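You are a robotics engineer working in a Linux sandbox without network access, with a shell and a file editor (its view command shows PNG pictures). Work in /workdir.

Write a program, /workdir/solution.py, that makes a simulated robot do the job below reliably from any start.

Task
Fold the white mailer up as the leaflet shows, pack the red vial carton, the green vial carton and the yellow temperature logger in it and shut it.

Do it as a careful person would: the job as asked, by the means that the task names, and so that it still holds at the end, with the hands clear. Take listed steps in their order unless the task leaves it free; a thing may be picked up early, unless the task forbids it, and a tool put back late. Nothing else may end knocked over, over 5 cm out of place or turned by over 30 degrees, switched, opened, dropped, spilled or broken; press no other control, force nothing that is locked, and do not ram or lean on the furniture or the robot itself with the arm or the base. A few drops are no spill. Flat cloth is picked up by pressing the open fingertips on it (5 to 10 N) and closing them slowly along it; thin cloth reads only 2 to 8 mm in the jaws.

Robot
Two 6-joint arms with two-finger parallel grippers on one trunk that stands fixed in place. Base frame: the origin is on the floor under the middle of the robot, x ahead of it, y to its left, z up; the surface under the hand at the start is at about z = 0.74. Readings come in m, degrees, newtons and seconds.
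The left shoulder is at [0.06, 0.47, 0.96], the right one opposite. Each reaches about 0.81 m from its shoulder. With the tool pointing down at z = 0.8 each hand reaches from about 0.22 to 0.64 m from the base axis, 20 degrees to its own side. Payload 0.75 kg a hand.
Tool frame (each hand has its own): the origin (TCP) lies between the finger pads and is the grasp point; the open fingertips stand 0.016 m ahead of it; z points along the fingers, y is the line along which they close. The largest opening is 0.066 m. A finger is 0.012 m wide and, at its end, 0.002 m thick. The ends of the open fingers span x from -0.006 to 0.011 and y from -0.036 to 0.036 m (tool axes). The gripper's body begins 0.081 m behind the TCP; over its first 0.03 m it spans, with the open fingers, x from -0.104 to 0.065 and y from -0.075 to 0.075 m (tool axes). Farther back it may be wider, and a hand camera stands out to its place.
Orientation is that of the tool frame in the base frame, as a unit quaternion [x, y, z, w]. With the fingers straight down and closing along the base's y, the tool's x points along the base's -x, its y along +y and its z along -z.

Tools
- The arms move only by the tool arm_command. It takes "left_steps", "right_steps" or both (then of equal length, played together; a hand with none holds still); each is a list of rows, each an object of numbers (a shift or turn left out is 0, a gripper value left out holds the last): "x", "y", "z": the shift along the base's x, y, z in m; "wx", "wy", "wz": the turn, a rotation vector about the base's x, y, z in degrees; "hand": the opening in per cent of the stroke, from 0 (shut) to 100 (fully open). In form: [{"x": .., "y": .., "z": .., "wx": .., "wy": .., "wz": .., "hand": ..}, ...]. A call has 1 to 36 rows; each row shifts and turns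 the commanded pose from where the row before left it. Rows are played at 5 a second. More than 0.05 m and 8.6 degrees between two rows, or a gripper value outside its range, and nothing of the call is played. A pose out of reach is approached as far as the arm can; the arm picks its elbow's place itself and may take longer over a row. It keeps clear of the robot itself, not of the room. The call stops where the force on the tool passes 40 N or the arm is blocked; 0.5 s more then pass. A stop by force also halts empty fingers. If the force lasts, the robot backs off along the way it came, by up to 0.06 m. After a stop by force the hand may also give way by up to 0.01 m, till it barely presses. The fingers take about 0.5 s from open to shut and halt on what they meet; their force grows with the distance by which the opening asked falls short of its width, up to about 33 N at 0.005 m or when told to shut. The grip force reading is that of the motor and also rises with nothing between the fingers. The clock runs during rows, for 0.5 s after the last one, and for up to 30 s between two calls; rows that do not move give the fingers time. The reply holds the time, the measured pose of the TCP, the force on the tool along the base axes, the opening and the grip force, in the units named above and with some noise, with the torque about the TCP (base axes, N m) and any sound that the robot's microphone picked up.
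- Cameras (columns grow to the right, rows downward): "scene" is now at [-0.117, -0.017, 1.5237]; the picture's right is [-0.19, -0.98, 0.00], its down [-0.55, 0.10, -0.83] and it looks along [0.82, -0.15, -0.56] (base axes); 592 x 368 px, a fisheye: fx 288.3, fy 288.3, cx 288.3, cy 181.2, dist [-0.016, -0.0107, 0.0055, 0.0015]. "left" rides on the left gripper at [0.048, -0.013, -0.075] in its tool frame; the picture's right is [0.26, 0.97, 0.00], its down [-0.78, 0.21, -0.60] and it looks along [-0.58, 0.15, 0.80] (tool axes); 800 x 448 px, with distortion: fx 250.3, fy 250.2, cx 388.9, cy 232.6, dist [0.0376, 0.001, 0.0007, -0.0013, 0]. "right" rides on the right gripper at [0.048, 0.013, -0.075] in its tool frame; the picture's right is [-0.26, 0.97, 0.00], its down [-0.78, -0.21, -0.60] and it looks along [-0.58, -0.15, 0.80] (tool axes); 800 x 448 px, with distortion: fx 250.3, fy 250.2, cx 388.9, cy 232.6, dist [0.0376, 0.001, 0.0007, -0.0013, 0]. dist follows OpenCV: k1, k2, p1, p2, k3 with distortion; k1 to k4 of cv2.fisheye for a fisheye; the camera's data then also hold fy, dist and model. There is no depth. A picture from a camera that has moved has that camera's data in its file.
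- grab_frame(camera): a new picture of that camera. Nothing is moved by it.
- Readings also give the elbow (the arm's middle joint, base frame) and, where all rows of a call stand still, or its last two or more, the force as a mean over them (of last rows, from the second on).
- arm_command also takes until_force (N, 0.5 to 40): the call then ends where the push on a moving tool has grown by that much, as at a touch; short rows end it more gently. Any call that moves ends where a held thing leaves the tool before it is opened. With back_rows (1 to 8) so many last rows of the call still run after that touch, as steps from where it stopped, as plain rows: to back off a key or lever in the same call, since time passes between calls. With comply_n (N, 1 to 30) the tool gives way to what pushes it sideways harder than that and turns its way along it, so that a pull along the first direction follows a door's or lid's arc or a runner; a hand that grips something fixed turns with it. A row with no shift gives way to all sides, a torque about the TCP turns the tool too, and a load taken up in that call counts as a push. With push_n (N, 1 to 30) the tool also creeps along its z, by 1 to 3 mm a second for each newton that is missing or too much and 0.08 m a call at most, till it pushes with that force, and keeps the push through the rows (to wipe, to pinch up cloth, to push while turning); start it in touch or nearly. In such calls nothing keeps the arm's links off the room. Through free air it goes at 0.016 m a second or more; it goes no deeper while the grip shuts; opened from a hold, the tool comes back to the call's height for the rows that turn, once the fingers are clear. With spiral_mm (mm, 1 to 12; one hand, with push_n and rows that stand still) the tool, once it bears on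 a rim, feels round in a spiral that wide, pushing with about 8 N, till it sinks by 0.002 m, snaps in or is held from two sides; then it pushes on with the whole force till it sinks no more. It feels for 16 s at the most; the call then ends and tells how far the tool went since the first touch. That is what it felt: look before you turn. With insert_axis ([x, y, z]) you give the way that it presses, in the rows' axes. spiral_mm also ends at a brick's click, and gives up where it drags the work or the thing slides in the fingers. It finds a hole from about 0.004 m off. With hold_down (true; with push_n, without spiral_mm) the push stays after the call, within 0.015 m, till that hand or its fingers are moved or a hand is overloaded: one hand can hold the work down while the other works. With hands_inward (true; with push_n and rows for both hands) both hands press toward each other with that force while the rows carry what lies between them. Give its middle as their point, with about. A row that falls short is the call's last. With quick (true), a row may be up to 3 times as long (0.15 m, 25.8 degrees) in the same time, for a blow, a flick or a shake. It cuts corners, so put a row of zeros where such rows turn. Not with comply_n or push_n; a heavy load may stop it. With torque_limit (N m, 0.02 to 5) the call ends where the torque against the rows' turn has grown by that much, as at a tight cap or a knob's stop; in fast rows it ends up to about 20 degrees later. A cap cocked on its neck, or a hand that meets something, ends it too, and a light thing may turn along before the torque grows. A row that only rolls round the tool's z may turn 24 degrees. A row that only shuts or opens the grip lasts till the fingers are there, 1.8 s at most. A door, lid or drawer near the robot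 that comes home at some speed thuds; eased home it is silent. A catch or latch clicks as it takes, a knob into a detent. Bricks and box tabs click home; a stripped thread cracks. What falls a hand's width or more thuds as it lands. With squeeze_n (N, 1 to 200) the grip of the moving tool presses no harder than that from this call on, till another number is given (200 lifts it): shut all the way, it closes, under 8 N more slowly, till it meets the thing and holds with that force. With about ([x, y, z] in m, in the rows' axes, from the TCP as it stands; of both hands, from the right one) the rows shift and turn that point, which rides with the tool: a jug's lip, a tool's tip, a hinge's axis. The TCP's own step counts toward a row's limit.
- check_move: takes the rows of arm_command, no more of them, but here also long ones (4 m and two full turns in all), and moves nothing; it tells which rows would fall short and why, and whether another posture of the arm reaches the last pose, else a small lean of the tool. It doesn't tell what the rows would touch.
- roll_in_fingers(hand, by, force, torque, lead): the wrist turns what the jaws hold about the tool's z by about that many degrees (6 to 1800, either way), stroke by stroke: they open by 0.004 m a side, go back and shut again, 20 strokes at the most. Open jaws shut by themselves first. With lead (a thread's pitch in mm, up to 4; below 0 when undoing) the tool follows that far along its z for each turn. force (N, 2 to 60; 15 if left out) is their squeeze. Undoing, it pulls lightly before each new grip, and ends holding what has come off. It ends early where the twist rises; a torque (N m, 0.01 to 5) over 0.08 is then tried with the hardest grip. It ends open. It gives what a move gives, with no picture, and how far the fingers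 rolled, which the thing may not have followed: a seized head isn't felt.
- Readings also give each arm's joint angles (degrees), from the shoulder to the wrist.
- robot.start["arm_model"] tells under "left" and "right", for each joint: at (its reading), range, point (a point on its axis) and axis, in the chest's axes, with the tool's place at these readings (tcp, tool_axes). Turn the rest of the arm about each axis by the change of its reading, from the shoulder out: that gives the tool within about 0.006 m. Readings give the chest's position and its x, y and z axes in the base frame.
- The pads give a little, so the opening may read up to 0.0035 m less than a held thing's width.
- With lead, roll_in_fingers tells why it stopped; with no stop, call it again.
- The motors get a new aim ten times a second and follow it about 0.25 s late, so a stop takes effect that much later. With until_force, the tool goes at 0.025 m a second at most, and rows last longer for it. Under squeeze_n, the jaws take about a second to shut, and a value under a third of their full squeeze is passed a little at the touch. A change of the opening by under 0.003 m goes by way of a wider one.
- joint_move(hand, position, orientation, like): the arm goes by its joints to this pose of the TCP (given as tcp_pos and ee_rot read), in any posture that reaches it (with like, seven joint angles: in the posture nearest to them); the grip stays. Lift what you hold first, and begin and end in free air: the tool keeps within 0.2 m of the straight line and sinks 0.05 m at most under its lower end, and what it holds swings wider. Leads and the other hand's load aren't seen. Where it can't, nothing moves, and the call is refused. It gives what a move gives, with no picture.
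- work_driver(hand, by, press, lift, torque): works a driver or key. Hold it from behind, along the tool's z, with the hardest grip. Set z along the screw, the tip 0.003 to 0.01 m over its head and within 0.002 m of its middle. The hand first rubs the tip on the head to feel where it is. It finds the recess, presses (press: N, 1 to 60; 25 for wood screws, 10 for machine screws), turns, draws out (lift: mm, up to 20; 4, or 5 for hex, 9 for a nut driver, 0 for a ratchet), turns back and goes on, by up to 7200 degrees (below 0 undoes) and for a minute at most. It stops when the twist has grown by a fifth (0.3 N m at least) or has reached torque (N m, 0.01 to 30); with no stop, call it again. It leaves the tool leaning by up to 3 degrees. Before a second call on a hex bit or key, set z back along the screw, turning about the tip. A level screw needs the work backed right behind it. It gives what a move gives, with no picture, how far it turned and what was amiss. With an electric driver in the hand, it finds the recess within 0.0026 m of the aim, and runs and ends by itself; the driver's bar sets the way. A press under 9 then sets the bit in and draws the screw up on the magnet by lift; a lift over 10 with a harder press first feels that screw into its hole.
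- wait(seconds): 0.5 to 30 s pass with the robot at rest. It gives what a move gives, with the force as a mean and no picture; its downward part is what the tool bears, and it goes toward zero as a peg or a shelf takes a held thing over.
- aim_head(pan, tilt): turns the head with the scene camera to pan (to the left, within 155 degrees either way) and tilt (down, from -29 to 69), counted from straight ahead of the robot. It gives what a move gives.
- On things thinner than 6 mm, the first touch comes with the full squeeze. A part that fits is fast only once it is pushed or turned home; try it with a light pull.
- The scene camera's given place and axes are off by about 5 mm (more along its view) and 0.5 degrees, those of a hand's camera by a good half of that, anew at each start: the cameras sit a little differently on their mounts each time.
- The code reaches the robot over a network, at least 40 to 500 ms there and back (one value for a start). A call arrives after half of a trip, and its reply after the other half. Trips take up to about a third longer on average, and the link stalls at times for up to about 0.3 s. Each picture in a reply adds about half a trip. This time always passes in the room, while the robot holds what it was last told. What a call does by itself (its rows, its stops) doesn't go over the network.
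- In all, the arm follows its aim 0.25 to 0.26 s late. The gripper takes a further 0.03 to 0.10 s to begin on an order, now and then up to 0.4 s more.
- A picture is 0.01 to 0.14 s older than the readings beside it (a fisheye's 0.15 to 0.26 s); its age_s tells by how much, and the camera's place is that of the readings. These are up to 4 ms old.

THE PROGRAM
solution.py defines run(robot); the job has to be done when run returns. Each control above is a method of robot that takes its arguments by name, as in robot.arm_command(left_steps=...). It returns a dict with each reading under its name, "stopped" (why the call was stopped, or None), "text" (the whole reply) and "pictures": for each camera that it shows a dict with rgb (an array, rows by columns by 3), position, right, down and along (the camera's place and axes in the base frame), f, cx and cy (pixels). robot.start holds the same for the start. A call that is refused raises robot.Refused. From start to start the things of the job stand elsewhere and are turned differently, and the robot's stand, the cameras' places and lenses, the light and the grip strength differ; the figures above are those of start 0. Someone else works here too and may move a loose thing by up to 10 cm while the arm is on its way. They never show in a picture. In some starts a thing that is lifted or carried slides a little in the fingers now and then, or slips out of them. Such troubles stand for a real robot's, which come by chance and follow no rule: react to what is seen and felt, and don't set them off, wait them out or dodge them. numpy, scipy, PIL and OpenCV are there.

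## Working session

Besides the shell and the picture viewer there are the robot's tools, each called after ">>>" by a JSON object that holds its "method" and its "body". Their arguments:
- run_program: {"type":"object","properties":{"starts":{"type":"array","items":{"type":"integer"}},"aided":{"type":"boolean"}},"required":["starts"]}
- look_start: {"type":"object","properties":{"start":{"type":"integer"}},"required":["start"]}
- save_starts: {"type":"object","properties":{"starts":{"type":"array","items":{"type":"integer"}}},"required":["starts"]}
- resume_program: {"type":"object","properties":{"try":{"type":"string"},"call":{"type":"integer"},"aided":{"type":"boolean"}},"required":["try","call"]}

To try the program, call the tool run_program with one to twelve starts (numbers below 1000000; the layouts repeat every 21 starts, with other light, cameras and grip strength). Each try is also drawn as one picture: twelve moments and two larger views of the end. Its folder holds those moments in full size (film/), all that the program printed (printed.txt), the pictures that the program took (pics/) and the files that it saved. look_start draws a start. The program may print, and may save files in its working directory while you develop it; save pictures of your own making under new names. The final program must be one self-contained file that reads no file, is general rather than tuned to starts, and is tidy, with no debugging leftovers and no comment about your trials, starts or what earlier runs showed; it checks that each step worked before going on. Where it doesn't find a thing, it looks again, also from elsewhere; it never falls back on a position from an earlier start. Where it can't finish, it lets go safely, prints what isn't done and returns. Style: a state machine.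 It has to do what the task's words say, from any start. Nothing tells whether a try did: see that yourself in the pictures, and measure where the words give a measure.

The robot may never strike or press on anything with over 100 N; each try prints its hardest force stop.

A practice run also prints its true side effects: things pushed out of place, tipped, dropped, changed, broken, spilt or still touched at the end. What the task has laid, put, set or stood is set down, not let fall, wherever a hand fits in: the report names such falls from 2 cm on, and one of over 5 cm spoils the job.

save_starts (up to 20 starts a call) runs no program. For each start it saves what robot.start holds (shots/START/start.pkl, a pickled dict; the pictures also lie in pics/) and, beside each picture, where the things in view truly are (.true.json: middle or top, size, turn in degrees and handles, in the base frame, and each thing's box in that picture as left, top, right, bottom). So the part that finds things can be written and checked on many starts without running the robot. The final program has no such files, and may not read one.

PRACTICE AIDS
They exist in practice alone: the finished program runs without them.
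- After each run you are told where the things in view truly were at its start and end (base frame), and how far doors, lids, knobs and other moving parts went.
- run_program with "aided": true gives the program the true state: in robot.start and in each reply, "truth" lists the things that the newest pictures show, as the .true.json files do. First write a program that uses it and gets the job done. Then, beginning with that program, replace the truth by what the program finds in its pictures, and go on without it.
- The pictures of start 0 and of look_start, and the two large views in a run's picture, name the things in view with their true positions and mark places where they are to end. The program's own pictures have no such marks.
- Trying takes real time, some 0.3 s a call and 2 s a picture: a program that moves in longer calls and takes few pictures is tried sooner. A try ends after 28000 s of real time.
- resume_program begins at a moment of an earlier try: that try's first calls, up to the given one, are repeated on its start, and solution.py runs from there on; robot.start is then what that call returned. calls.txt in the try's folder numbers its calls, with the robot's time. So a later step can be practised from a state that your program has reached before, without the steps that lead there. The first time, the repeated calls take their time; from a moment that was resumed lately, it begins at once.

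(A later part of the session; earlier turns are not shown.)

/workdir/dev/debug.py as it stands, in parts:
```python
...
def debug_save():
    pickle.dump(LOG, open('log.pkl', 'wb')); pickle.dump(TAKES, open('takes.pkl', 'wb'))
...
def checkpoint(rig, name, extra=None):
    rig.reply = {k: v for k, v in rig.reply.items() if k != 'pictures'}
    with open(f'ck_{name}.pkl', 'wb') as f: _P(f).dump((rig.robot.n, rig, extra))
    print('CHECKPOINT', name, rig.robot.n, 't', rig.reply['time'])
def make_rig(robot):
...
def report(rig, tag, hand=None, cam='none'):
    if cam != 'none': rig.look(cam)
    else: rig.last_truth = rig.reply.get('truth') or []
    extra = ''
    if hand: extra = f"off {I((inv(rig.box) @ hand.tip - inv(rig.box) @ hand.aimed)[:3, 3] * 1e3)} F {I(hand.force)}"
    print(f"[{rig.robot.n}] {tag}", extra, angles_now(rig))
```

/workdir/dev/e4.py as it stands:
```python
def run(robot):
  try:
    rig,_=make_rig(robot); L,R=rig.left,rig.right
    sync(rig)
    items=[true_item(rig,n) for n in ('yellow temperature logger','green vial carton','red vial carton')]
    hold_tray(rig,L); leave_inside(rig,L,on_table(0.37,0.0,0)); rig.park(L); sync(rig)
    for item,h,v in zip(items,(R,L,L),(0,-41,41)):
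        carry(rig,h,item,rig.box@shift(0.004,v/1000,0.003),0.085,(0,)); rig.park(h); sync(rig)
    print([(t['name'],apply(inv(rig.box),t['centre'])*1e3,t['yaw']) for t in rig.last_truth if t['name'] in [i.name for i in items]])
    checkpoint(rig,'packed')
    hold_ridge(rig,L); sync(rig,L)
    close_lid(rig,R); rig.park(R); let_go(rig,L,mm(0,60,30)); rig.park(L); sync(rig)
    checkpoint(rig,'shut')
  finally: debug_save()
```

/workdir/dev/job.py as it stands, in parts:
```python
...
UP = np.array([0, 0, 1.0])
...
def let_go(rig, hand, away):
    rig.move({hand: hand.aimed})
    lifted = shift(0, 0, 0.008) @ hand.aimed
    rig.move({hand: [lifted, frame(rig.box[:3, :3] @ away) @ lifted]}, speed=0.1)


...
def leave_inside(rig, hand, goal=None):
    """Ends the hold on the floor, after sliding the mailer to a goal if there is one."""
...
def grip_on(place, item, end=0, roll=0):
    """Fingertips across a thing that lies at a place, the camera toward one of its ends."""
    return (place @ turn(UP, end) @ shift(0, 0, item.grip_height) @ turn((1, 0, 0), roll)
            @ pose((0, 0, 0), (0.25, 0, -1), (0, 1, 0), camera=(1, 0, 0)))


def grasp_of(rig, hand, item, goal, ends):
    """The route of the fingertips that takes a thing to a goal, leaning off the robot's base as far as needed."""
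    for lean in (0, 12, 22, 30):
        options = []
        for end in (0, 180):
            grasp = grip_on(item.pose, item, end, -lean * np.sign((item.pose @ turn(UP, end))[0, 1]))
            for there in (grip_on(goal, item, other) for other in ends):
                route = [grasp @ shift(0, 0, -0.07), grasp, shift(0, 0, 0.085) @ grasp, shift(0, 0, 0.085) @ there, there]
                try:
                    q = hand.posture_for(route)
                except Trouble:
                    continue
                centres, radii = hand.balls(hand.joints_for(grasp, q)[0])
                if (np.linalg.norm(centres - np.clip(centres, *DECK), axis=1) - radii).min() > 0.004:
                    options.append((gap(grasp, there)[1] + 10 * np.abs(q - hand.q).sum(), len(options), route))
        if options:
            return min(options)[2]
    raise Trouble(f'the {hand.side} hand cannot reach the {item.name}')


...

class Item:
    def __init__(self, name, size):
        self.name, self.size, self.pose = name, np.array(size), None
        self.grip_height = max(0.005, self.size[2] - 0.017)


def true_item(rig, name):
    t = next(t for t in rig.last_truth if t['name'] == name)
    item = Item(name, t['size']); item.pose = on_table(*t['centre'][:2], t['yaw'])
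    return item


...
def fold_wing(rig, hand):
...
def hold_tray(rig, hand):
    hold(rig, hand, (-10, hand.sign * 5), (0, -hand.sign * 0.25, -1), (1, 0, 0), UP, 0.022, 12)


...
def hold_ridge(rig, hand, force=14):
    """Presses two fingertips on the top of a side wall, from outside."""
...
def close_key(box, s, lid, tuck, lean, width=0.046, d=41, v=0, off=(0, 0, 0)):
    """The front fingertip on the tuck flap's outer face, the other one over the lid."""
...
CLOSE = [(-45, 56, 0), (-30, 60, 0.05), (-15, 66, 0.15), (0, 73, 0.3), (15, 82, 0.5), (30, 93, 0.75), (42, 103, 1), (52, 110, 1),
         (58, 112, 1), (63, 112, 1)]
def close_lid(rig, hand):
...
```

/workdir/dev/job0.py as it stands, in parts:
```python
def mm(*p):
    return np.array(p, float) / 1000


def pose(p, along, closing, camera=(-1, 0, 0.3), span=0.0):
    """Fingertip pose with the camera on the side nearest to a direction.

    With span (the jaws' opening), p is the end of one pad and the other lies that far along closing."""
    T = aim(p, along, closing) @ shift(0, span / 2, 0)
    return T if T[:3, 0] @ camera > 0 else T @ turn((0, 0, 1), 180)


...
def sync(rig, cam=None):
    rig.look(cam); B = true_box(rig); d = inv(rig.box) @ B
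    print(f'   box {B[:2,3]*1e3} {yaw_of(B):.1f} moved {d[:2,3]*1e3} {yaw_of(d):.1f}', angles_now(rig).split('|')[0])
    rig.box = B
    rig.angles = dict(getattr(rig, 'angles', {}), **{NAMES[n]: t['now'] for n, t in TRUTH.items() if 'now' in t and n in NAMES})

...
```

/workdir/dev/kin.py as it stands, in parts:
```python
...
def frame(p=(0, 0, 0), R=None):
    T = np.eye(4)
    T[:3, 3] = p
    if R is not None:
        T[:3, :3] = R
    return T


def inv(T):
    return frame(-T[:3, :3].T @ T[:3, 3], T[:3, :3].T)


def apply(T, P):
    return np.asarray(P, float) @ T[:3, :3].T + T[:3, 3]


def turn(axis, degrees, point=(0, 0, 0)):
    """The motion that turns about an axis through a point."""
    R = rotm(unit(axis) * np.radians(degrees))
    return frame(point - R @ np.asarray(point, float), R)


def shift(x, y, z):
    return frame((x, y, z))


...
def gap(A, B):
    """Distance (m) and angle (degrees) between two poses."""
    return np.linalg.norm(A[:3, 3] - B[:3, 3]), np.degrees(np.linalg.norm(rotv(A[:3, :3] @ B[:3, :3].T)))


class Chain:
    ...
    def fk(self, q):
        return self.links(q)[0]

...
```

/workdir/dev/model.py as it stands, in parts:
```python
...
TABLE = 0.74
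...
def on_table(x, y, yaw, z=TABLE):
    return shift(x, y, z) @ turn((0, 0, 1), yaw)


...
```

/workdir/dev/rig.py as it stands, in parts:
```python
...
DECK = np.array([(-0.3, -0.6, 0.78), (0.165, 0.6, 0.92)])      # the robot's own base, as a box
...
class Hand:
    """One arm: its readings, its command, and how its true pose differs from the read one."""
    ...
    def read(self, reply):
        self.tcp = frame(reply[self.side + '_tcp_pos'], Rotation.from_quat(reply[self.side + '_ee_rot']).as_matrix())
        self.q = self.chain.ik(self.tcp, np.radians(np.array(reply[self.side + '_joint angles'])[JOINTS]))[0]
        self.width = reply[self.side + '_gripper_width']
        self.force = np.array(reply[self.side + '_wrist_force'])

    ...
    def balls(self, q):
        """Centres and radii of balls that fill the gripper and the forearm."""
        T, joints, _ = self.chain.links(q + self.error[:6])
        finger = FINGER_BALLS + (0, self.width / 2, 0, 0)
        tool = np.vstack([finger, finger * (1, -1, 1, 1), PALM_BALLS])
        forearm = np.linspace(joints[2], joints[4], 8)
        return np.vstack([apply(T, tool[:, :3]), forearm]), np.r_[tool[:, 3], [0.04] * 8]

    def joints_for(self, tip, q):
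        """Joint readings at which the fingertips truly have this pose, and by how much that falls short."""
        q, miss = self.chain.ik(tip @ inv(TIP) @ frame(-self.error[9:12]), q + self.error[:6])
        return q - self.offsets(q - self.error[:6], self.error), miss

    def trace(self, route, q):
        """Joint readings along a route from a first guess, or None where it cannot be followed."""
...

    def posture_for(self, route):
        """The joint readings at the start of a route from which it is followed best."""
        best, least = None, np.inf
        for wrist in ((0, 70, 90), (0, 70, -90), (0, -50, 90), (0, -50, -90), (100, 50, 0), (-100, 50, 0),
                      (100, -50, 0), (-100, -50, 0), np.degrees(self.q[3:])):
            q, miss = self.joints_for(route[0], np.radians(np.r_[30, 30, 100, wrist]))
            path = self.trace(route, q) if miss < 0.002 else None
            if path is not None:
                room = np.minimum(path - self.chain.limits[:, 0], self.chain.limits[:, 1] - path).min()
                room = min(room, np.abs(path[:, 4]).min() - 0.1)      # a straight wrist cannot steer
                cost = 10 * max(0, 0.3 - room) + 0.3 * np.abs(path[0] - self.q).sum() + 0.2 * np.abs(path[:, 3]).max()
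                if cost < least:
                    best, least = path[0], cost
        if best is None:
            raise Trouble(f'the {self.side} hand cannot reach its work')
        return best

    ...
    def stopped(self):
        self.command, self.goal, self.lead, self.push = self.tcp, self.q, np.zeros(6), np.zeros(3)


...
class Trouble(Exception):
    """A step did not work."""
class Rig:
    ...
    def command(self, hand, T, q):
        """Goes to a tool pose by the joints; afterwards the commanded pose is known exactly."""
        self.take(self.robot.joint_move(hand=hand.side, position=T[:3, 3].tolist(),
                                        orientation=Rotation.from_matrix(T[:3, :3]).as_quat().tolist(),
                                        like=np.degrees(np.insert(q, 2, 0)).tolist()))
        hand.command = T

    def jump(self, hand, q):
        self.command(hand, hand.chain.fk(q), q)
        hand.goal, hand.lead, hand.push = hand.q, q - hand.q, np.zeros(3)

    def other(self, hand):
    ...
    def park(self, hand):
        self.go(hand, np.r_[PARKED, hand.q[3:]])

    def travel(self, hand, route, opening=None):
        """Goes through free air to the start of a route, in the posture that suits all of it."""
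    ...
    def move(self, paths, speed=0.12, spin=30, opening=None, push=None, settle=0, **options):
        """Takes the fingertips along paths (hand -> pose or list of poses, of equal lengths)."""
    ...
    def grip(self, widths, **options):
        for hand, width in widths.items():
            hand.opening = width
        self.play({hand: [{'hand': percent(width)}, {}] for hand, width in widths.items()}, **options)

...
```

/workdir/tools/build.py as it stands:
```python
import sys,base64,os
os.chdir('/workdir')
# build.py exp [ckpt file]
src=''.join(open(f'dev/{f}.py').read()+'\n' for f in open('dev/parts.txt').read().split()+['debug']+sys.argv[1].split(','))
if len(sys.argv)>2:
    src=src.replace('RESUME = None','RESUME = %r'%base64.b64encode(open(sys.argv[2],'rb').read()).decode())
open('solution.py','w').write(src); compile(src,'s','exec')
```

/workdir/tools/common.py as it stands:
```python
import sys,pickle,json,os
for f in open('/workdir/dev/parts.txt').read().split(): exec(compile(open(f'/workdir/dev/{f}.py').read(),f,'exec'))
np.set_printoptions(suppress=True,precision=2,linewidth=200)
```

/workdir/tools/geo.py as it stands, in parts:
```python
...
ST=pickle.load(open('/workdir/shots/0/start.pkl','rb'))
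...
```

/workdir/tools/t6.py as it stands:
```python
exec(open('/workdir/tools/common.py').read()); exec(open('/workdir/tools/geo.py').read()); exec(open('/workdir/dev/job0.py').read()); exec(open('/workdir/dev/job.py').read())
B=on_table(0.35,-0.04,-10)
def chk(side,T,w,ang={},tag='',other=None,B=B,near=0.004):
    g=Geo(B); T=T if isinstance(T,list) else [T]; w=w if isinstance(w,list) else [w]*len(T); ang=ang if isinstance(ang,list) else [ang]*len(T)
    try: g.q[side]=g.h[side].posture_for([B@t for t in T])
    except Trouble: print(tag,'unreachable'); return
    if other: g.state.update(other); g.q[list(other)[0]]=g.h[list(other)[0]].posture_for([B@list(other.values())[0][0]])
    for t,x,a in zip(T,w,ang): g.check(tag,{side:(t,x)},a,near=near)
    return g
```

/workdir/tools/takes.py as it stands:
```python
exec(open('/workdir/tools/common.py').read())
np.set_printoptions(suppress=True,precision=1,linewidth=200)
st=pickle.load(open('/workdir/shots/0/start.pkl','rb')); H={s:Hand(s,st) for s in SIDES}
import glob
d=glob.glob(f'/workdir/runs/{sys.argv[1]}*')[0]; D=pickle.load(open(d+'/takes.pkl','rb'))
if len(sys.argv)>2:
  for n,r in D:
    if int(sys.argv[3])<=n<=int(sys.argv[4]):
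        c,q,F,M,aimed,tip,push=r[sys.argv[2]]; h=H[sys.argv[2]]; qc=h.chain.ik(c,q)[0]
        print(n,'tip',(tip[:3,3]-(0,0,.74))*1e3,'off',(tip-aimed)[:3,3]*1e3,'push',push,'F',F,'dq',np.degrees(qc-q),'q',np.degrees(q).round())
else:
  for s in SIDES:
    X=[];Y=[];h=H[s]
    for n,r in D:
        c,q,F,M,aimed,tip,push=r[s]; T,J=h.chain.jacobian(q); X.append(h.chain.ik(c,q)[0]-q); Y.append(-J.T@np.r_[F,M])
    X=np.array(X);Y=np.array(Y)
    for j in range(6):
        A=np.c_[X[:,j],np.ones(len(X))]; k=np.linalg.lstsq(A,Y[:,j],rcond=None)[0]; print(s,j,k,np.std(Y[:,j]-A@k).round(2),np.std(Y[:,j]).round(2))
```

>>> {"method": "resume_program", "body": {"try": "073_start0", "call": 578, "aided": true}}

```text
start 0: the program crashed; ended at 731 s after 5 calls; force stops 1, the hardest at 47 N; side effects: mailer front is still touched; picture: runs/074_start0/film.png
truly, at the start (base frame, m): white mailer middle [0.323, -0.028, 0.741], turned -106.0 degrees; red vial carton middle [0.319, 0.277, 0.756], turned -115.0 degrees; white mailer inside top [0.327, -0.029, 0.743], turned -106.0 degrees; green vial carton middle [0.436, 0.258, 0.756], turned -93.0 degrees; yellow temperature logger middle [0.35, -0.436, 0.749], turned -130.0 degrees; white mailer left wall top middle [0.367, 0.126, 0.741], turned to 0.0 degrees (shut 90.0, open 0.0); white mailer left outer wall middle [0.358, 0.092, 0.741], turned to -0.0 degrees (shut 90.0, open 0.0); white mailer left front ear middle [0.274, 0.105, 0.741], turned to -0.0 degrees (shut 90.0, open 0.0); white mailer left inner wall middle [0.377, 0.159, 0.741], turned to 0.0 degrees (shut 90.0, open 0.0); white mailer right back ear middle [0.372, -0.16, 0.741], turned to 0.0 degrees (shut 90.0, open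 0.0); white mailer right outer wall middle [0.288, -0.148, 0.741], turned to -0.0 degrees (shut 90.0, open 0.0); white mailer right wall top middle [0.278, -0.181, 0.741], turned to 0.0 degrees (shut 90.0, open 0.0); white mailer left back ear middle [0.435, 0.058, 0.741], turned to 0.0 degrees (shut 90.0, open 0.0); white mailer right inner wall middle [0.269, -0.214, 0.741], turned to 0.0 degrees (shut 90.0, open 0.0); white mailer back wall middle [0.405, -0.051, 0.741], turned to -0.0 degrees (shut 90.0, open 0.0); white mailer front wall middle [0.241, -0.004, 0.741], turned to 0.0 degrees (shut 90.0, open 0.0)
truly, at the end (base frame, m): white mailer middle [0.223, -0.001, 0.796], turned -117.0 degrees; red vial carton middle [0.532, 0.365, 0.756], turned -179.0 degrees; white mailer inside top [0.224, -0.002, 0.792], turned -117.0 degrees; green vial carton middle [0.531, 0.296, 0.756], turned -179.0 degrees; yellow temperature logger middle [0.35, -0.436, 0.749], turned -130.0 degrees; white mailer front wall middle [0.25, -0.015, 0.849], turned to 91.2 degrees (shut 90.0, open 0.0); white mailer left inner wall middle [0.292, 0.06, 0.796], turned to 97.9 degrees (shut 90.0, open 0.0); white mailer left outer wall middle [0.294, 0.067, 0.796], turned to 89.6 degrees (shut 90.0, open 0.0); white mailer left wall top middle [0.321, 0.05, 0.796], turned to 81.4 degrees (shut 90.0, open 0.0); white mailer back wall middle [0.251, -0.016, 0.742], turned to 90.3 degrees (shut 90.0, open 0.0); white mailer left lid wing middle [0.374, 0.039, 0.745], turned to 8.3 degrees (shut 90.0, open 0.0); white mailer right front ear middle [0.208, -0.094, 0.826], turned to 90.1 degrees (shut 90.0, open 0.0); white mailer lid middle [0.326, -0.055, 0.742], turned to -1.0 degrees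 (shut 90.0, open 0.0); white mailer right inner wall middle [0.213, -0.093, 0.796], turned to 99.3 degrees (shut 90.0, open 0.0); white mailer tuck flap middle [0.366, -0.076, 0.769], turned to 103.6 degrees (shut 90.0, open 0.0); white mailer right wall top middle [0.238, -0.11, 0.796], turned to 79.9 degrees (shut 90.0, open 0.0)
truly, parts that move: white mailer left wall top turns from 90 (shut) to 0 (open) degrees: 0 at the start, 0 to 81.4 on the way, 81.4 at the end; white mailer left outer wall turns from 90 (shut) to 0 (open) degrees: -0 at the start, -0 to 89.8 on the way, 89.6 at the end; white mailer left front ear turns from 90 (shut) to 0 (open) degrees: -0 at the start, -0 to -0 on the way, -0 at the end; white mailer left inner wall turns from 90 (shut) to 0 (open) degrees: 0 at the start, 0 to 97.9 on the way, 97.9 at the end; white mailer right back ear turns from 90 (shut) to 0 (open) degrees: 0 at the start, 0 to 0 on the way, 0 at the end; white mailer right outer wall turns from 90 (shut) to 0 (open) degrees: -0 at the start, -0 to 89.8 on the way, 89.8 at the end; white mailer right wall top turns from 90 (shut) to 0 (open) degrees: 0 at the start, 0 to 79.9 on the way, 79.9 at the end; white mailer left back ear turns from 90 (shut) to 0 (open) degrees: 0 at the start, 0 to 0 on the way, 0 at the end
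   box [263.4  36.2] -39.1 moved [-117.4   75.3] -39.3 front=91 Lwall top=81 Rwing=91 Louter=90 tuck flap=104 Linner=98 Rfront ear=90 
<583> stopped in row 5 (left hand): the force on the tool passed its limit at 47 N (the readings are from after the stop); the commanded pose is now the measured one
Traceback (most recent call last):
  File "solution.py", line 1428, in run
    hold_tray(rig,L); leave_inside(rig,L,on_table(0.37,0.0,0)); rig.park(L); sync(rig)
    ~~~~~~~~~^^^^^^^
  File "solution.py", line 1381, in hold_tray
    hold(rig, hand, (-10, hand.sign * 5), (0, -hand.sign * 0.25, -1), (1, 0, 0), UP, 0.022, 12)
    ~~~~^^^^^^^^^^^^^^^^^^^^^^^^^^^^^^^^^^^^^^^^^^^^^^^^^^^^^^^^^^^^^^^^^^^^^^^^^^^^^^^^^^^^^^^
  File "solution.py", line 989, in hold
    rig.move({hand: [at(40), at(5.5)]}, speed=0.08, settle=1)
    ~~~~~~~~^^^^^^^^^^^^^^^^^^^^^^^^^^^^^^^^^^^^^^^^^^^^^^^^^
  File "solution.py", line 683, in move
    self.play(rows, **options)
    ~~~~~~~~~^^^^^^^^^^^^^^^^^
  File "solution.py", line 645, in play
    raise Trouble(f'the arm was stopped ({why})')
<run_path>.Trouble: the arm was stopped (stopped in row 5 (left hand): the force on the tool passed its limit at 47 N (the readings are from after the stop); the commanded pose is now the measured one)
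```

View /workdir/runs/074_start0/film.png

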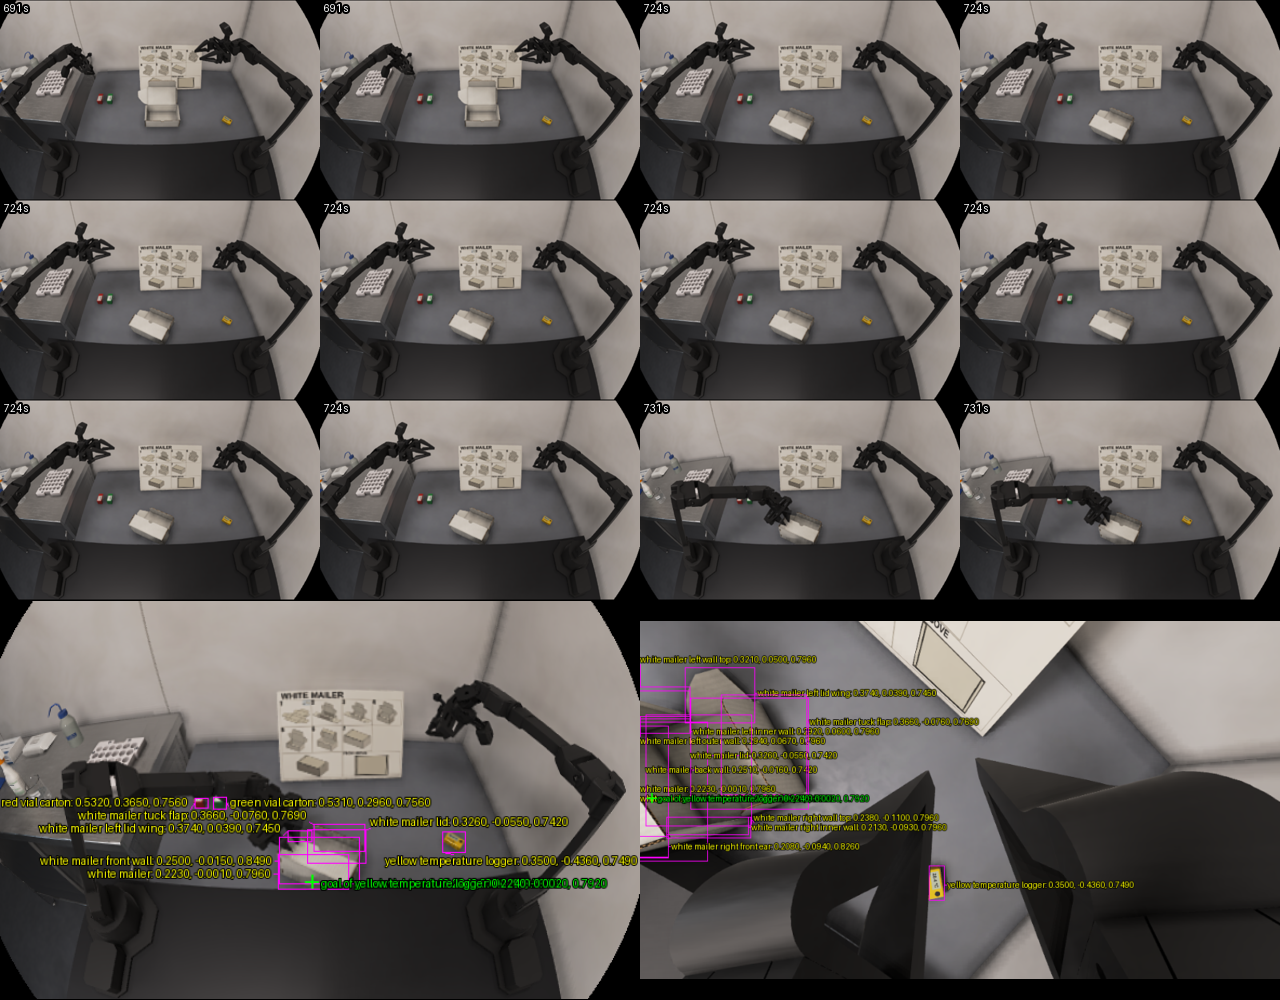

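```bash
cd /workdir; sed -n '555,600p' runs/073_start0/calls.txt | cut -c1-110; echo; tail -n 14 runs/074_start0/calls.txt | cut -c1-110
```

```text
555 690.8 s joint_move
556 691.0 s grab_frame
557 691.1 s grab_frame
558 692.5 s arm_command
559 696.6 s joint_move
560 697.6 s joint_move
561 699.5 s arm_command
562 700.5 s arm_command
563 701.7 s arm_command
564 701.8 s grab_frame
565 703.2 s arm_command
566 706.9 s joint_move
567 708.5 s arm_command
568 714.1 s arm_command
569 714.2 s grab_frame
570 717.3 s arm_command
571 717.4 s grab_frame
572 717.6 s grab_frame
573 719.4 s joint_move
574 720.3 s arm_command
575 722.4 s arm_command
576 723.8 s joint_move
577 725.2 s joint_move
578 725.3 s grab_frame
579 728.9 s joint_move
580 730.1 s arm_command
581 731.7 s arm_command
582 732.8 s arm_command
583 734.8 s arm_command
584 734.9 s grab_frame
585 740.9 s arm_command
586 741.9 s arm_command
587 743.9 s arm_command
588 744.9 s arm_command
589 746.0 s arm_command
590 747.2 s arm_command
591 747.3 s grab_frame
592 748.6 s arm_command
593 750.5 s arm_command
594 751.9 s joint_move
595 753.5 s joint_move
596 753.6 s grab_frame

570 715.6 s arm_command
571 715.7 s grab_frame
572 715.9 s grab_frame
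573 717.7 s joint_move
574 718.5 s arm_command
575 720.6 s arm_command
576 722.0 s joint_move
577 723.4 s joint_move
578 723.5 s grab_frame
579 723.7 s grab_frame
580 725.1 s arm_command
581 728.5 s joint_move
582 729.8 s joint_move
583 731.2 s arm_command
```

```bash
cd /workdir; paste <(sed -n '555,578p' runs/073_start0/calls.txt) <(sed -n '555,578p' runs/074_start0/calls.txt); ls runs/074_start0 runs/074_start0/film; python3 tools/takes.py 073 right 557 572
```

```text
555 690.8 s joint_move	555 690.8 s joint_move
556 691.0 s grab_frame	556 691.0 s grab_frame
557 691.1 s grab_frame	557 691.1 s grab_frame
558 692.5 s arm_command	558 692.5 s arm_command
559 696.6 s joint_move	559 693.0 s joint_move
560 697.6 s joint_move	560 696.5 s joint_move
561 699.5 s arm_command	561 698.3 s arm_command
562 700.5 s arm_command	562 699.3 s arm_command
563 701.7 s arm_command	563 700.5 s arm_command
564 701.8 s grab_frame	564 700.6 s grab_frame
565 703.2 s arm_command	565 702.1 s arm_command
566 706.9 s joint_move	566 705.7 s joint_move
567 708.5 s arm_command	567 707.3 s arm_command
568 714.1 s arm_command	568 712.4 s arm_command
569 714.2 s grab_frame	569 712.5 s grab_frame
570 717.3 s arm_command	570 715.6 s arm_command
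571 717.4 s grab_frame	571 715.7 s grab_frame
572 717.6 s grab_frame	572 715.9 s grab_frame
573 719.4 s joint_move	573 717.7 s joint_move
574 720.3 s arm_command	574 718.5 s arm_command
575 722.4 s arm_command	575 720.6 s arm_command
576 723.8 s joint_move	576 722.0 s joint_move
577 725.2 s joint_move	577 723.4 s joint_move
578 725.3 s grab_frame	578 723.5 s grab_frame
runs/074_start0:
calls.txt
film
film.png
log.pkl
pics
printed.txt
solution.py
takes.pkl

runs/074_start0/film:
00_691s.png
01_691s.png
02_724s.png
03_724s.png
04_724s.png
05_724s.png
06_724s.png
07_724s.png
08_724s.png
09_724s.png
10_731s.png
11_731s.png
558 tip [ 389.3 -172.   431.3] off [-0.3  0.6  0.1] push [0. 0. 0.] F [10.5  2.   2.8] dq [ 0.1 -1.9  0.   0.4  0.1 -0.3] q [  15.    2.   95. -101.  -85.   88.]
559 tip [370.8 -85.5 178. ] off [ -18.7   87.2 -253.2] push [0. 0. 0.] F [ -8.6 -11.   -2.3] dq [-32.9 -22.5  12.2  69.8  21.6  40.1] q [ 48.  22.  85.  11.  62. 135.]
560 tip [373.5 -57.1  86.8] off [  2.6  28.4 -91.2] push [0. 0. 0.] F [1.9 1.5 3.8] dq [ -1.9 -11.2  -1.2  -0.8  11.9   0.6] q [ 50.  32.  86.  12.  50. 135.]
561 tip [372.2 -42.6   2.6] off [-0.9 -0.5 -2.9] push [0. 0. 0.] F [2.1 2.1 4.3] dq [ -0.9 -10.7   1.   -1.9   9.3   2.1] q [ 51.  43.  85.  14.  40. 132.]
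562 tip [372.4 -42.7   2.6] off [-0.7 -0.6 -2.9] push [0. 0. 0.] F [ 7.4  8.7 -3.5] dq [ 0.1 -0.3 -0.   0.5 -0.1 -0.3] q [ 51.  43.  85.  14.  40. 133.]
563 tip [372.1 -43.2   2.2] off [-1.  -1.1 -2.8] push [  0.   0. -12.] F [ 7.1 10.6 12.4] dq [-0.1 -2.1 -0.1  0.7 -0.  -0.1] q [ 51.  43.  85.  13.  40. 133.]
565 tip [372.  -43.3   2.2] off [-1.1 -1.2 -2.8] push [  0.   0. -12.] F [ 6.5  8.3 13.5] dq [-0.1  0.8  0.7 -0.4  0.6 -0.2] q [ 51.  43.  85.  13.  40. 133.]
566 tip [371.8 -43.5   2.2] off [-1.4 -1.5 -2.8] push [  0.   0. -12.] F [ 7.6 10.8 12.9] dq [-0.1  0.8  0.6 -0.5  0.7 -0.2] q [ 51.  43.  85.  13.  40. 133.]
567 tip [371.5 -43.8   2.1] off [-1.6 -1.7 -2.9] push [  0.   0. -12.] F [ 7.1 10.4 13. ] dq [-0.1  0.8  0.4 -0.5  0.7 -0.2] q [ 51.  43.  86.  13.  39. 133.]
568 tip [370.6 -43.7   2.2] off [-2.6 -1.6 -2.8] push [  0.   0. -12.] F [ 3.3  7.4 13.3] dq [-0.1  0.9  0.4 -0.7  0.6  0.4] q [ 51.  43.  86.  13.  40. 132.]
570 tip [370.6 -43.9   2.2] off [-2.6 -1.8 -2.8] push [  0.   0. -12.] F [ 4.   7.2 12.7] dq [-0.1  0.9  0.4 -0.7  0.6  0.4] q [ 51.  43.  86.  13.  40. 132.]
```

```bash
cd /workdir; python3 - <<'E'
s=open('dev/rig.py').read()
s=s.replace('''    def jump(self, hand, q):
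        self.command(hand, hand.chain.fk(q), q)
        hand.goal, hand.lead, hand.push = hand.q, q - hand.q, np.zeros(3)
''','''    def jump(self, hand, q, halvings=3):
        """Goes straight by the joints to these readings, in halves where the tool would swing wide."""
        path = np.array([hand.chain.fk(p)[:3, 3] for p in np.linspace(hand.q, q, 9)])
        swing = np.linalg.norm(path - np.linspace(path[0], path[-1], 9), axis=1).max()
        whole = not halvings or (swing < 0.12 and path[:, 2].min() > min(path[0, 2], path[-1, 2]) - 0.025)
        if whole:
            try:
                self.command(hand, hand.chain.fk(q), q)
            except self.robot.Refused as refusal:
                if not halvings:
                    raise Trouble(f'the {hand.side} arm cannot go there ({refusal})')
                whole = False
        if not whole:
            self.jump(hand, (hand.q + q) / 2, halvings - 1)
            return self.jump(hand, q, halvings - 1)
        if self.reply['stopped'] or np.abs(q - hand.q).max() > 0.12:
            hand.stopped()
            raise Trouble(f'the {hand.side} arm did not arrive ({self.reply["stopped"]})')
        hand.goal, hand.lead, hand.push = hand.q, q - hand.q, np.zeros(3)
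''')
open('dev/rig.py','w').write(s)
s=open('dev/e4.py').read()
s=s.replace("    hold_tray(rig,L); leave_inside(rig,L,on_table(0.37,0.0,0)); rig.park(L); sync(rig)\n","""    hold_tray(rig,R); sync(rig)
    fold_wing(rig,L); sync(rig,L)
    rig.park(L); leave_inside(rig,R,on_table(0.37,0.0,0)); rig.park(R); sync(rig)
    checkpoint(rig,'wings')
""")
open('dev/e4.py','w').write(s)
E
python3 tools/build.py job0,job,e4 runs/072_start0/ck_wing.pkl
```

```text
(no output)
```

>>> {"method": "resume_program", "body": {"try": "072_start0", "call": 556, "aided": true}}

```text
start 0: the program crashed; ended at 826 s after 90 calls; force stops 0; side effects: none; picture: runs/075_start0/film.png
truly, at the start (base frame, m): white mailer middle [0.323, -0.028, 0.741], turned -106.0 degrees; red vial carton middle [0.319, 0.277, 0.756], turned -115.0 degrees; white mailer inside top [0.327, -0.029, 0.743], turned -106.0 degrees; green vial carton middle [0.436, 0.258, 0.756], turned -93.0 degrees; yellow temperature logger middle [0.35, -0.436, 0.749], turned -130.0 degrees; white mailer left wall top middle [0.367, 0.126, 0.741], turned to 0.0 degrees (shut 90.0, open 0.0); white mailer left outer wall middle [0.358, 0.092, 0.741], turned to -0.0 degrees (shut 90.0, open 0.0); white mailer left front ear middle [0.274, 0.105, 0.741], turned to -0.0 degrees (shut 90.0, open 0.0); white mailer left inner wall middle [0.377, 0.159, 0.741], turned to 0.0 degrees (shut 90.0, open 0.0); white mailer right back ear middle [0.372, -0.16, 0.741], turned to 0.0 degrees (shut 90.0, open 0.0); white mailer right outer wall middle [0.288, -0.148, 0.741], turned to -0.0 degrees (shut 90.0, open 0.0); white mailer right wall top middle [0.278, -0.181, 0.741], turned to 0.0 degrees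 (shut 90.0, open 0.0); white mailer left back ear middle [0.435, 0.058, 0.741], turned to 0.0 degrees (shut 90.0, open 0.0); white mailer right inner wall middle [0.269, -0.214, 0.741], turned to 0.0 degrees (shut 90.0, open 0.0); white mailer back wall middle [0.405, -0.051, 0.741], turned to -0.0 degrees (shut 90.0, open 0.0); white mailer front wall middle [0.241, -0.004, 0.741], turned to 0.0 degrees (shut 90.0, open 0.0)
truly, at the end (base frame, m): white mailer middle [0.359, -0.075, 0.741], turned -111.0 degrees; red vial carton middle [0.382, -0.035, 0.791], turned 159.0 degrees; white mailer inside top [0.363, -0.077, 0.743], turned -111.0 degrees; green vial carton middle [0.381, -0.034, 0.759], turned 173.0 degrees; yellow temperature logger middle [0.367, -0.077, 0.752], turned -19.0 degrees; white mailer left outer wall middle [0.392, 0.012, 0.773], turned to 89.6 degrees (shut 90.0, open 0.0); white mailer left inner wall middle [0.39, 0.005, 0.774], turned to 97.3 degrees (shut 90.0, open 0.0); white mailer left wall top middle [0.391, 0.009, 0.805], turned to 82.0 degrees (shut 90.0, open 0.0); white mailer front wall middle [0.308, -0.056, 0.773], turned to 89.0 degrees (shut 90.0, open 0.0); white mailer left lid wing middle [0.458, -0.026, 0.858], turned to 90.5 degrees (shut 90.0, open 0.0); white mailer back wall middle [0.409, -0.095, 0.773], turned to 89.8 degrees (shut 90.0, open 0.0); white mailer lid middle [0.444, -0.108, 0.841], turned to -45.0 degrees (shut 90.0, open 0.0); white mailer right wall top middle [0.326, -0.16, 0.805], turned to 80.0 degrees (shut 90.0, open 0.0); white mailer right outer wall middle [0.325, -0.163, 0.773], turned to 89.6 degrees (shut 90.0, open 0.0); white mailer tuck flap middle [0.473, -0.119, 0.906], turned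 to 56.6 degrees (shut 90.0, open 0.0); white mailer right lid wing middle [0.4, -0.179, 0.858], turned to 90.6 degrees (shut 90.0, open 0.0)
truly, parts that move: white mailer left wall top turns from 90 (shut) to 0 (open) degrees: 0 at the start, 0 to 82 on the way, 82 at the end; white mailer left outer wall turns from 90 (shut) to 0 (open) degrees: -0 at the start, -0 to 89.6 on the way, 89.6 at the end; white mailer left front ear turns from 90 (shut) to 0 (open) degrees: -0 at the start, -0 to 89.5 on the way, 89.5 at the end; white mailer left inner wall turns from 90 (shut) to 0 (open) degrees: 0 at the start, 0 to 97.9 on the way, 97.3 at the end; white mailer right back ear turns from 90 (shut) to 0 (open) degrees: 0 at the start, 0 to 89.5 on the way, 89.5 at the end; white mailer right outer wall turns from 90 (shut) to 0 (open) degrees: -0 at the start, -0 to 89.6 on the way, 89.6 at the end; white mailer right wall top turns from 90 (shut) to 0 (open) degrees: 0 at the start, 0 to 80 on the way, 80 at the end; white mailer left back ear turns from 90 (shut) to 0 (open) degrees: 0 at the start, 0 to 89.5 on the way, 89.5 at the end
   box [383.1 -37.2] -0.5 moved [0. 0.] 0.0 Lwing=8 tuck flap=57 Rwing=92 Lwall top=81 lid=-44 Rwall top=80 Louter=90 Linner=98 Rinner=99 Rfront ear=90 
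   box [382.3 -38.6] -0.4 moved [-0.9 -1.4] 0.1 front=91 back=89 
[571] flat off -2,-3,-2 F -12,2,5 Lwing=172 Router=90 | box 381 -38 0 0 t0
[573] off off -1,1,-8 F 12,-4,-8 Lwing=91 lid=-48 | box 381 -38 0 0 t0
   box [381.  -38.2] 0.1 moved [-1.2  0.4] 0.5  
   box [372.9  -2.7] -2.0 moved [ 2.9 -2.7] -2.0  
CHECKPOINT wings 584 t 731.0
[590] grasped 0.0352 off -1,-1,-2 F -4,-1,3 front=89 | box 373 -3 0 -2 t0
[597] down 0.0352 off -1,-1,-1 F -5,-10,7 Lfront ear=90 Lback ear=90 | box 373 -3 0 -2 t0
   box [373.   -2.8] -1.9 moved [ 0.1 -0.1] 0.0  
[609] grasped 0.0307 off 1,-0,-0 F 4,-2,-0  | box 373 -3 0 -2 t0
[616] down 0.0311 off 2,-0,3 F 0,2,8 lid=-45 | box 357 -80 0 -19 t0
   box [357.  -80.1] -19.1 moved [-13.4 -77.7] -17.1 Rback ear=90 
[627] grasped 0.0305 off 2,0,-1 F -2,0,4  | box 357 -80 0 -19 t0
[634] down 0.031 off 7,-4,26 F -6,9,23  | box 360 -85 0 -19 t0
   box [358.8 -75.2] -21.1 moved [0.1 5.2] -2.0  
[('red vial carton', array([ 7.2, 45.9, 51. ]), 159.0), ('green vial carton', array([ 5.9, 46.4, 19. ]), 173.0), ('yellow temperature logger', array([ 8.3,  1.3, 12. ]), -19.0)]
CHECKPOINT packed 639 t 815.7
   box [358.8 -75.3] -21.0 moved [ 0.  -0.1] 0.1  
Traceback (most recent call last):
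  File "solution.py", line 1453, in run
    close_lid(rig,R); rig.park(R); let_go(rig,L,mm(0,60,30)); rig.park(L); sync(rig)
    ~~~~~~~~~^^^^^^^
  File "solution.py", line 1433, in close_lid
    rig.travel(hand, start + keys + end, 0.046)
    ~~~~~~~~~~^^^^^^^^^^^^^^^^^^^^^^^^^^^^^^^^^
  File "solution.py", line 642, in travel
    q = hand.posture_for(route)
  File "solution.py", line 498, in posture_for
    raise Trouble(f'the {self.side} hand cannot reach its work')
<run_path>.Trouble: the right hand cannot reach its work
```

```bash
cd /workdir; python3 - <<'E'
s=open('dev/job.py').read()
a=s.index('def grasp_of('); b=s.index('class Item')
s=s[:a]+'''def grasp_of(rig, hand, item, way, ends):
    """The route of the fingertips that takes a thing along a way, leaning off the robot's base as far as needed."""
    height = way[0][2, 3] - TABLE
    for lean in (0, 12, 22, 30):
        options = []
        for end in (0, 180):
            grasp = grip_on(item.pose, item, end, -lean * np.sign((item.pose @ turn(UP, end))[0, 1]))
            for other in ends:
                route = [grasp @ shift(0, 0, -0.07), grasp, shift(0, 0, height) @ grasp]
                route += [grip_on(place, item, other) for place in way]
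                try:
                    q = hand.posture_for(route)
                except Trouble:
                    continue
                centres, radii = hand.balls(hand.joints_for(grasp, q)[0])
                if (np.linalg.norm(centres - np.clip(centres, *DECK), axis=1) - radii).min() > 0.004:
                    options.append((gap(grasp, route[-1])[1] + 10 * np.abs(q - hand.q).sum(), len(options), route))
        if options:
            return min(options)[2]
    raise Trouble(f'the {hand.side} hand cannot reach the {item.name}')


def carry(rig, hand, item, way, ends=(0, 180)):
    above, grasp, *over, end = route = grasp_of(rig, hand, item, way, ends)
    rig.travel(hand, route, item.size[1] + 0.02)
    rig.move({hand: grasp}, speed=0.08, settle=1)
    rig.grip({hand: 0}, squeeze_n=15); report(rig, f'grasped {hand.width}', hand, hand)
    rig.move({hand: over}, settle=1)
    rig.move({hand: shift(0, 0, 0.012) @ end}, speed=0.06, settle=2)
    rig.move({hand: end}, speed=0.03); report(rig, f'down {hand.width}', hand, hand)
    rig.grip({hand: item.size[1] + 0.006}, squeeze_n=200)
    rig.move({hand: [over[-1], over[-1] @ shift(0, 0, -0.03)]})
    item.pose = way[-1]


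def pack(rig, hand, item, v):
    way = [(-15, hand.sign * 210, 85), (-15, v, 85), (0, v, 85), (0, v, 3)]
    carry(rig, hand, item, [rig.box @ frame(mm(*p)) for p in way], (0,))


'''+s[b:]
open('dev/job.py','w').write(s)
E
cat > dev/e4.py <<'E'
def run(robot):
  try:
    rig,_=make_rig(robot); L,R=rig.left,rig.right
    sync(rig)
    items=[true_item(rig,n) for n in ('yellow temperature logger','green vial carton','red vial carton')]
    for item,h,v in zip(items,(R,L,L),(0,-41,41)):
        pack(rig,h,item,v); rig.park(h); sync(rig)
    print([(t['name'],apply(inv(rig.box),t['centre'])*1e3,t['yaw']) for t in rig.last_truth if t['name'] in [i.name for i in items]])
    checkpoint(rig,'packed')
    hold_ridge(rig,L); sync(rig,L)
    close_lid(rig,R); rig.park(R); let_go(rig,L,mm(0,60,30)); rig.park(L); sync(rig)
    checkpoint(rig,'shut')
  finally: debug_save()
E
cat > tools/t9.py <<'E'
exec(open('/workdir/tools/t6.py').read())
I=np.eye(4)
for bx,by in ((0.37,0),(0.36,-0.015)):
 B=on_table(bx,by,0)
 for side,s in (('right',-1),):
  h=Hand(side,ST); q=np.radians([30,30,100,0,70,90]); print(bx,side)
  K=[close_key(B,s,*CLOSE[0],off=(20,0,60)),close_key(B,s,*CLOSE[0],off=(20,0,0))]+[close_key(B,s,*k) for k in CLOSE[::2]]+[close_key(B,s,*CLOSE[-1],off=(-18,0,-38))]
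  for k in K:
    q,m=h.joints_for(k,q); print('  ',np.degrees(q).round(),round(m*1e3))
E
python3 tools/t9.py; python3 tools/build.py job0,job,e4 runs/075_start0/ck_wings.pkl
```

```text
0.37 right
   [ 30.  49.  45.  57.  65. 108.] 0
   [30. 52. 51. 61. 60. 99.] 0
   [32. 48. 60. 63. 57. 95.] 0
   [37. 32. 85. 71. 45. 80.] 0
   [ 45.  23. 106.  98.  29.  41.] 0
   [ 55.  25. 117. 159.  26. -30.] 0
   [ 55.  30. 118. 163.  30. -34.] 0
   [ 58.  37. 119. 170.  38. -40.] 0
0.36 right
   [ 30.  44.  54.  59.  63. 103.] 0
   [30. 48. 59. 63. 59. 94.] 0
   [31. 44. 67. 65. 57. 91.] 0
   [36. 29. 90. 73. 45. 77.] 0
   [ 45.  21. 111. 101.  29.  38.] 0
   [ 55.  23. 122. 160.  28. -32.] 0
   [ 55.  28. 122. 164.  32. -35.] 0
   [ 58.  35. 123. 170.  40. -40.] 0
```

>>> {"method": "resume_program", "body": {"try": "075_start0", "call": 584, "aided": true}}

```text
start 0: the program crashed; ended at 826 s after 62 calls; force stops 0; side effects: none; picture: runs/076_start0/film.png
truly, at the start (base frame, m): white mailer middle [0.323, -0.028, 0.741], turned -106.0 degrees; red vial carton middle [0.319, 0.277, 0.756], turned -115.0 degrees; white mailer inside top [0.327, -0.029, 0.743], turned -106.0 degrees; green vial carton middle [0.436, 0.258, 0.756], turned -93.0 degrees; yellow temperature logger middle [0.35, -0.436, 0.749], turned -130.0 degrees; white mailer left wall top middle [0.367, 0.126, 0.741], turned to 0.0 degrees (shut 90.0, open 0.0); white mailer left outer wall middle [0.358, 0.092, 0.741], turned to -0.0 degrees (shut 90.0, open 0.0); white mailer left front ear middle [0.274, 0.105, 0.741], turned to -0.0 degrees (shut 90.0, open 0.0); white mailer left inner wall middle [0.377, 0.159, 0.741], turned to 0.0 degrees (shut 90.0, open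 0.0); white mailer right back ear middle [0.372, -0.16, 0.741], turned to 0.0 degrees (shut 90.0, open 0.0); white mailer right outer wall middle [0.288, -0.148, 0.741], turned to -0.0 degrees (shut 90.0, open 0.0); white mailer right wall top middle [0.278, -0.181, 0.741], turned to 0.0 degrees (shut 90.0, open 0.0); white mailer left back ear middle [0.435, 0.058, 0.741], turned to 0.0 degrees (shut 90.0, open 0.0); white mailer right inner wall middle [0.269, -0.214, 0.741], turned to 0.0 degrees (shut 90.0, open 0.0); white mailer back wall middle [0.405, -0.051, 0.741], turned to -0.0 degrees (shut 90.0, open 0.0); white mailer front wall middle [0.241, -0.004, 0.741], turned to 0.0 degrees (shut 90.0, open 0.0)
truly, at the end (base frame, m): white mailer middle [0.371, 0.005, 0.741], turned -94.0 degrees; red vial carton middle [0.378, 0.046, 0.759], turned 180.0 degrees; white mailer inside top [0.375, 0.005, 0.743], turned -94.0 degrees; green vial carton middle [0.371, -0.033, 0.759], turned 178.0 degrees; yellow temperature logger middle [0.38, 0.0, 0.752], turned -2.0 degrees; white mailer left outer wall middle [0.377, 0.098, 0.773], turned to 89.6 degrees (shut 90.0, open 0.0); white mailer left wall top middle [0.377, 0.095, 0.805], turned to 81.4 degrees (shut 90.0, open 0.0); white mailer left inner wall middle [0.377, 0.091, 0.775], turned to 97.9 degrees (shut 90.0, open 0.0); white mailer left front ear middle [0.346, 0.097, 0.772], turned to 89.5 degrees (shut 90.0, open 0.0); white mailer left lid wing middle [0.453, 0.082, 0.857], turned to 90.1 degrees (shut 90.0, open 0.0); white mailer front wall middle [0.317, 0.008, 0.773], turned to 89.0 degrees (shut 90.0, open 0.0); white mailer back wall middle [0.425, 0.001, 0.773], turned to 89.8 degrees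 (shut 90.0, open 0.0); white mailer lid middle [0.463, -0.001, 0.84], turned to -46.7 degrees (shut 90.0, open 0.0); white mailer right wall top middle [0.365, -0.085, 0.805], turned to 80.0 degrees (shut 90.0, open 0.0); white mailer tuck flap middle [0.497, -0.003, 0.904], turned to 56.6 degrees (shut 90.0, open 0.0); white mailer right outer wall middle [0.365, -0.088, 0.773], turned to 89.6 degrees (shut 90.0, open 0.0)
truly, parts that move: white mailer left wall top turns from 90 (shut) to 0 (open) degrees: 0 at the start, 0 to 81.4 on the way, 81.4 at the end; white mailer left outer wall turns from 90 (shut) to 0 (open) degrees: -0 at the start, -0 to 89.6 on the way, 89.6 at the end; white mailer left front ear turns from 90 (shut) to 0 (open) degrees: -0 at the start, -0 to 89.5 on the way, 89.5 at the end; white mailer left inner wall turns from 90 (shut) to 0 (open) degrees: 0 at the start, 0 to 97.9 on the way, 97.9 at the end; white mailer right back ear turns from 90 (shut) to 0 (open) degrees: 0 at the start, 0 to 89.5 on the way, 89.5 at the end; white mailer right outer wall turns from 90 (shut) to 0 (open) degrees: -0 at the start, -0 to 89.6 on the way, 89.6 at the end; white mailer right wall top turns from 90 (shut) to 0 (open) degrees: 0 at the start, 0 to 80 on the way, 80 at the end; white mailer left back ear turns from 90 (shut) to 0 (open) degrees: 0 at the start, 0 to 89.5 on the way, 89.5 at the end
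   box [372.9  -2.7] -2.0 moved [0. 0.] 0.0 tuck flap=57 Rwall top=80 Lwing=90 Rinner=99 lid=-47 Rfront ear=90 Lwall top=81 back=90 Louter=90 Linner=98 
[590] grasped 0.0354 off -1,-2,-2 F 0,0,3 front=89 | box 373 -3 0 -2 t0
[597] down 0.0354 off 1,0,-2 F -3,-4,5 Lfront ear=90 Lback ear=90 | box 373 -3 0 -2 t0
   box [373.   -2.8] -1.9 moved [ 0.1 -0.1] 0.0  
[609] grasped 0.031 off 0,1,-3 F 4,-2,-1  | box 373 -3 0 -2 t0
[616] down 0.031 off -1,1,-4 F 0,-0,4 Router=90 Rback ear=90 Rwing=91 | box 373 -3 0 -2 t0
   box [373.   -2.8] -1.9 moved [ 0. -0.] -0.0  
[627] grasped 0.0309 off -1,0,-3 F 9,-1,1  | box 373 -3 0 -2 t0
[634] down 0.0309 off -0,2,-3 F -1,1,4  | box 373 -1 0 -2 t0
   box [371.1   5. ] -3.7 moved [-2.2  7.8] -1.8  
[('red vial carton', array([ 4.2, 41.4, 19. ]), 180.0), ('green vial carton', array([  2.4, -37.9,  19. ]), 178.0), ('yellow temperature logger', array([ 9.2, -4.4, 12. ]), -2.0)]
CHECKPOINT packed 639 t 816.4
   box [371.    4.9] -3.8 moved [-0.1 -0.2] -0.0  
Traceback (most recent call last):
  File "solution.py", line 1456, in run
    close_lid(rig,R); rig.park(R); let_go(rig,L,mm(0,60,30)); rig.park(L); sync(rig)
    ~~~~~~~~~^^^^^^^
  File "solution.py", line 1440, in close_lid
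    rig.travel(hand, start + keys + end, 0.046)
    ~~~~~~~~~~^^^^^^^^^^^^^^^^^^^^^^^^^^^^^^^^^
  File "solution.py", line 642, in travel
    q = hand.posture_for(route)
  File "solution.py", line 498, in posture_for
    raise Trouble(f'the {self.side} hand cannot reach its work')
<run_path>.Trouble: the right hand cannot reach its work
```

```bash
cd /workdir; python3 - <<'E'
s=open('dev/rig.py').read()
a=s.index("        best, least = None, np.inf\n        for wrist in"); b=s.index("            path = self.trace(route, q) if miss")
s=s[:a]+'''        best, least = None, np.inf
        for q in self.postures(route[0]):
            path = self.trace(route, q)
'''+s[s.index("            if path is not None:\n                room"):]
s=s.replace('''    def posture_for(self, route):''','''    def postures(self, tip):
        """The joint readings, one set for each way the wrist can lie, that give a fingertip pose."""
        for wrist in ((0, 70, 90), (0, -50, -90), (100, 50, 0), (-100, 50, 0), (0, 70, -90), (0, -50, 90)):
            q, miss = self.joints_for(tip, np.radians(np.r_[30, 30, 100, wrist]))
            if miss < 0.002:
                other = q * (1, 1, 1, 1, -1, 1) - np.pi * np.sign(q) * (0, 0, 0, 1, 0, 1)
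                return [q, self.joints_for(tip, other)[0]]
        return []

    def posture_for(self, route):''')
open('dev/rig.py','w').write(s)
E
cat > tools/t9.py <<'E'
exec(open('/workdir/tools/t6.py').read())
for B in (on_table(0.371,0.005,-3.8),on_table(0.36,-0.01,5)):
  s=-1; h=Hand('right',ST)
  K=[close_key(B,s,*CLOSE[0],off=(20,0,60)),close_key(B,s,*CLOSE[0],off=(20,0,0))]+[close_key(B,s,*k) for k in CLOSE]+[close_key(B,s,*CLOSE[-1],off=(-18,0,-38))]
  for q in h.postures(K[0]):
    p=h.trace(K,q); print(np.degrees(q).round(), None if p is None else (np.degrees(p.min(0)).round(),np.degrees(p.max(0)).round()))
E
python3 tools/t9.py
cat > dev/e4.py <<'E'
def run(robot):
  try:
    rig,_=make_rig(robot); L,R=rig.left,rig.right
    sync(rig)
    hold_ridge(rig,L); sync(rig,L)
    close_lid(rig,R); rig.park(R); let_go(rig,L,mm(0,60,30)); rig.park(L); sync(rig)
    checkpoint(rig,'shut')
  finally: debug_save()
E
python3 tools/build.py job0,job,e4 runs/076_start0/ck_packed.pkl
```

```text
[ 31.  45.  52.  58.  60. 107.] None
[  31.   45.   52. -122.  -60.  -73.] None
[ 31.  52.  39.  57.  70. 107.] (array([ 31.,  22.,  39.,  57.,  28., -36.]), array([ 55.,  54., 122., 160.,  70., 107.]))
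[  31.   52.   39. -123.  -70.  -73.] None
```

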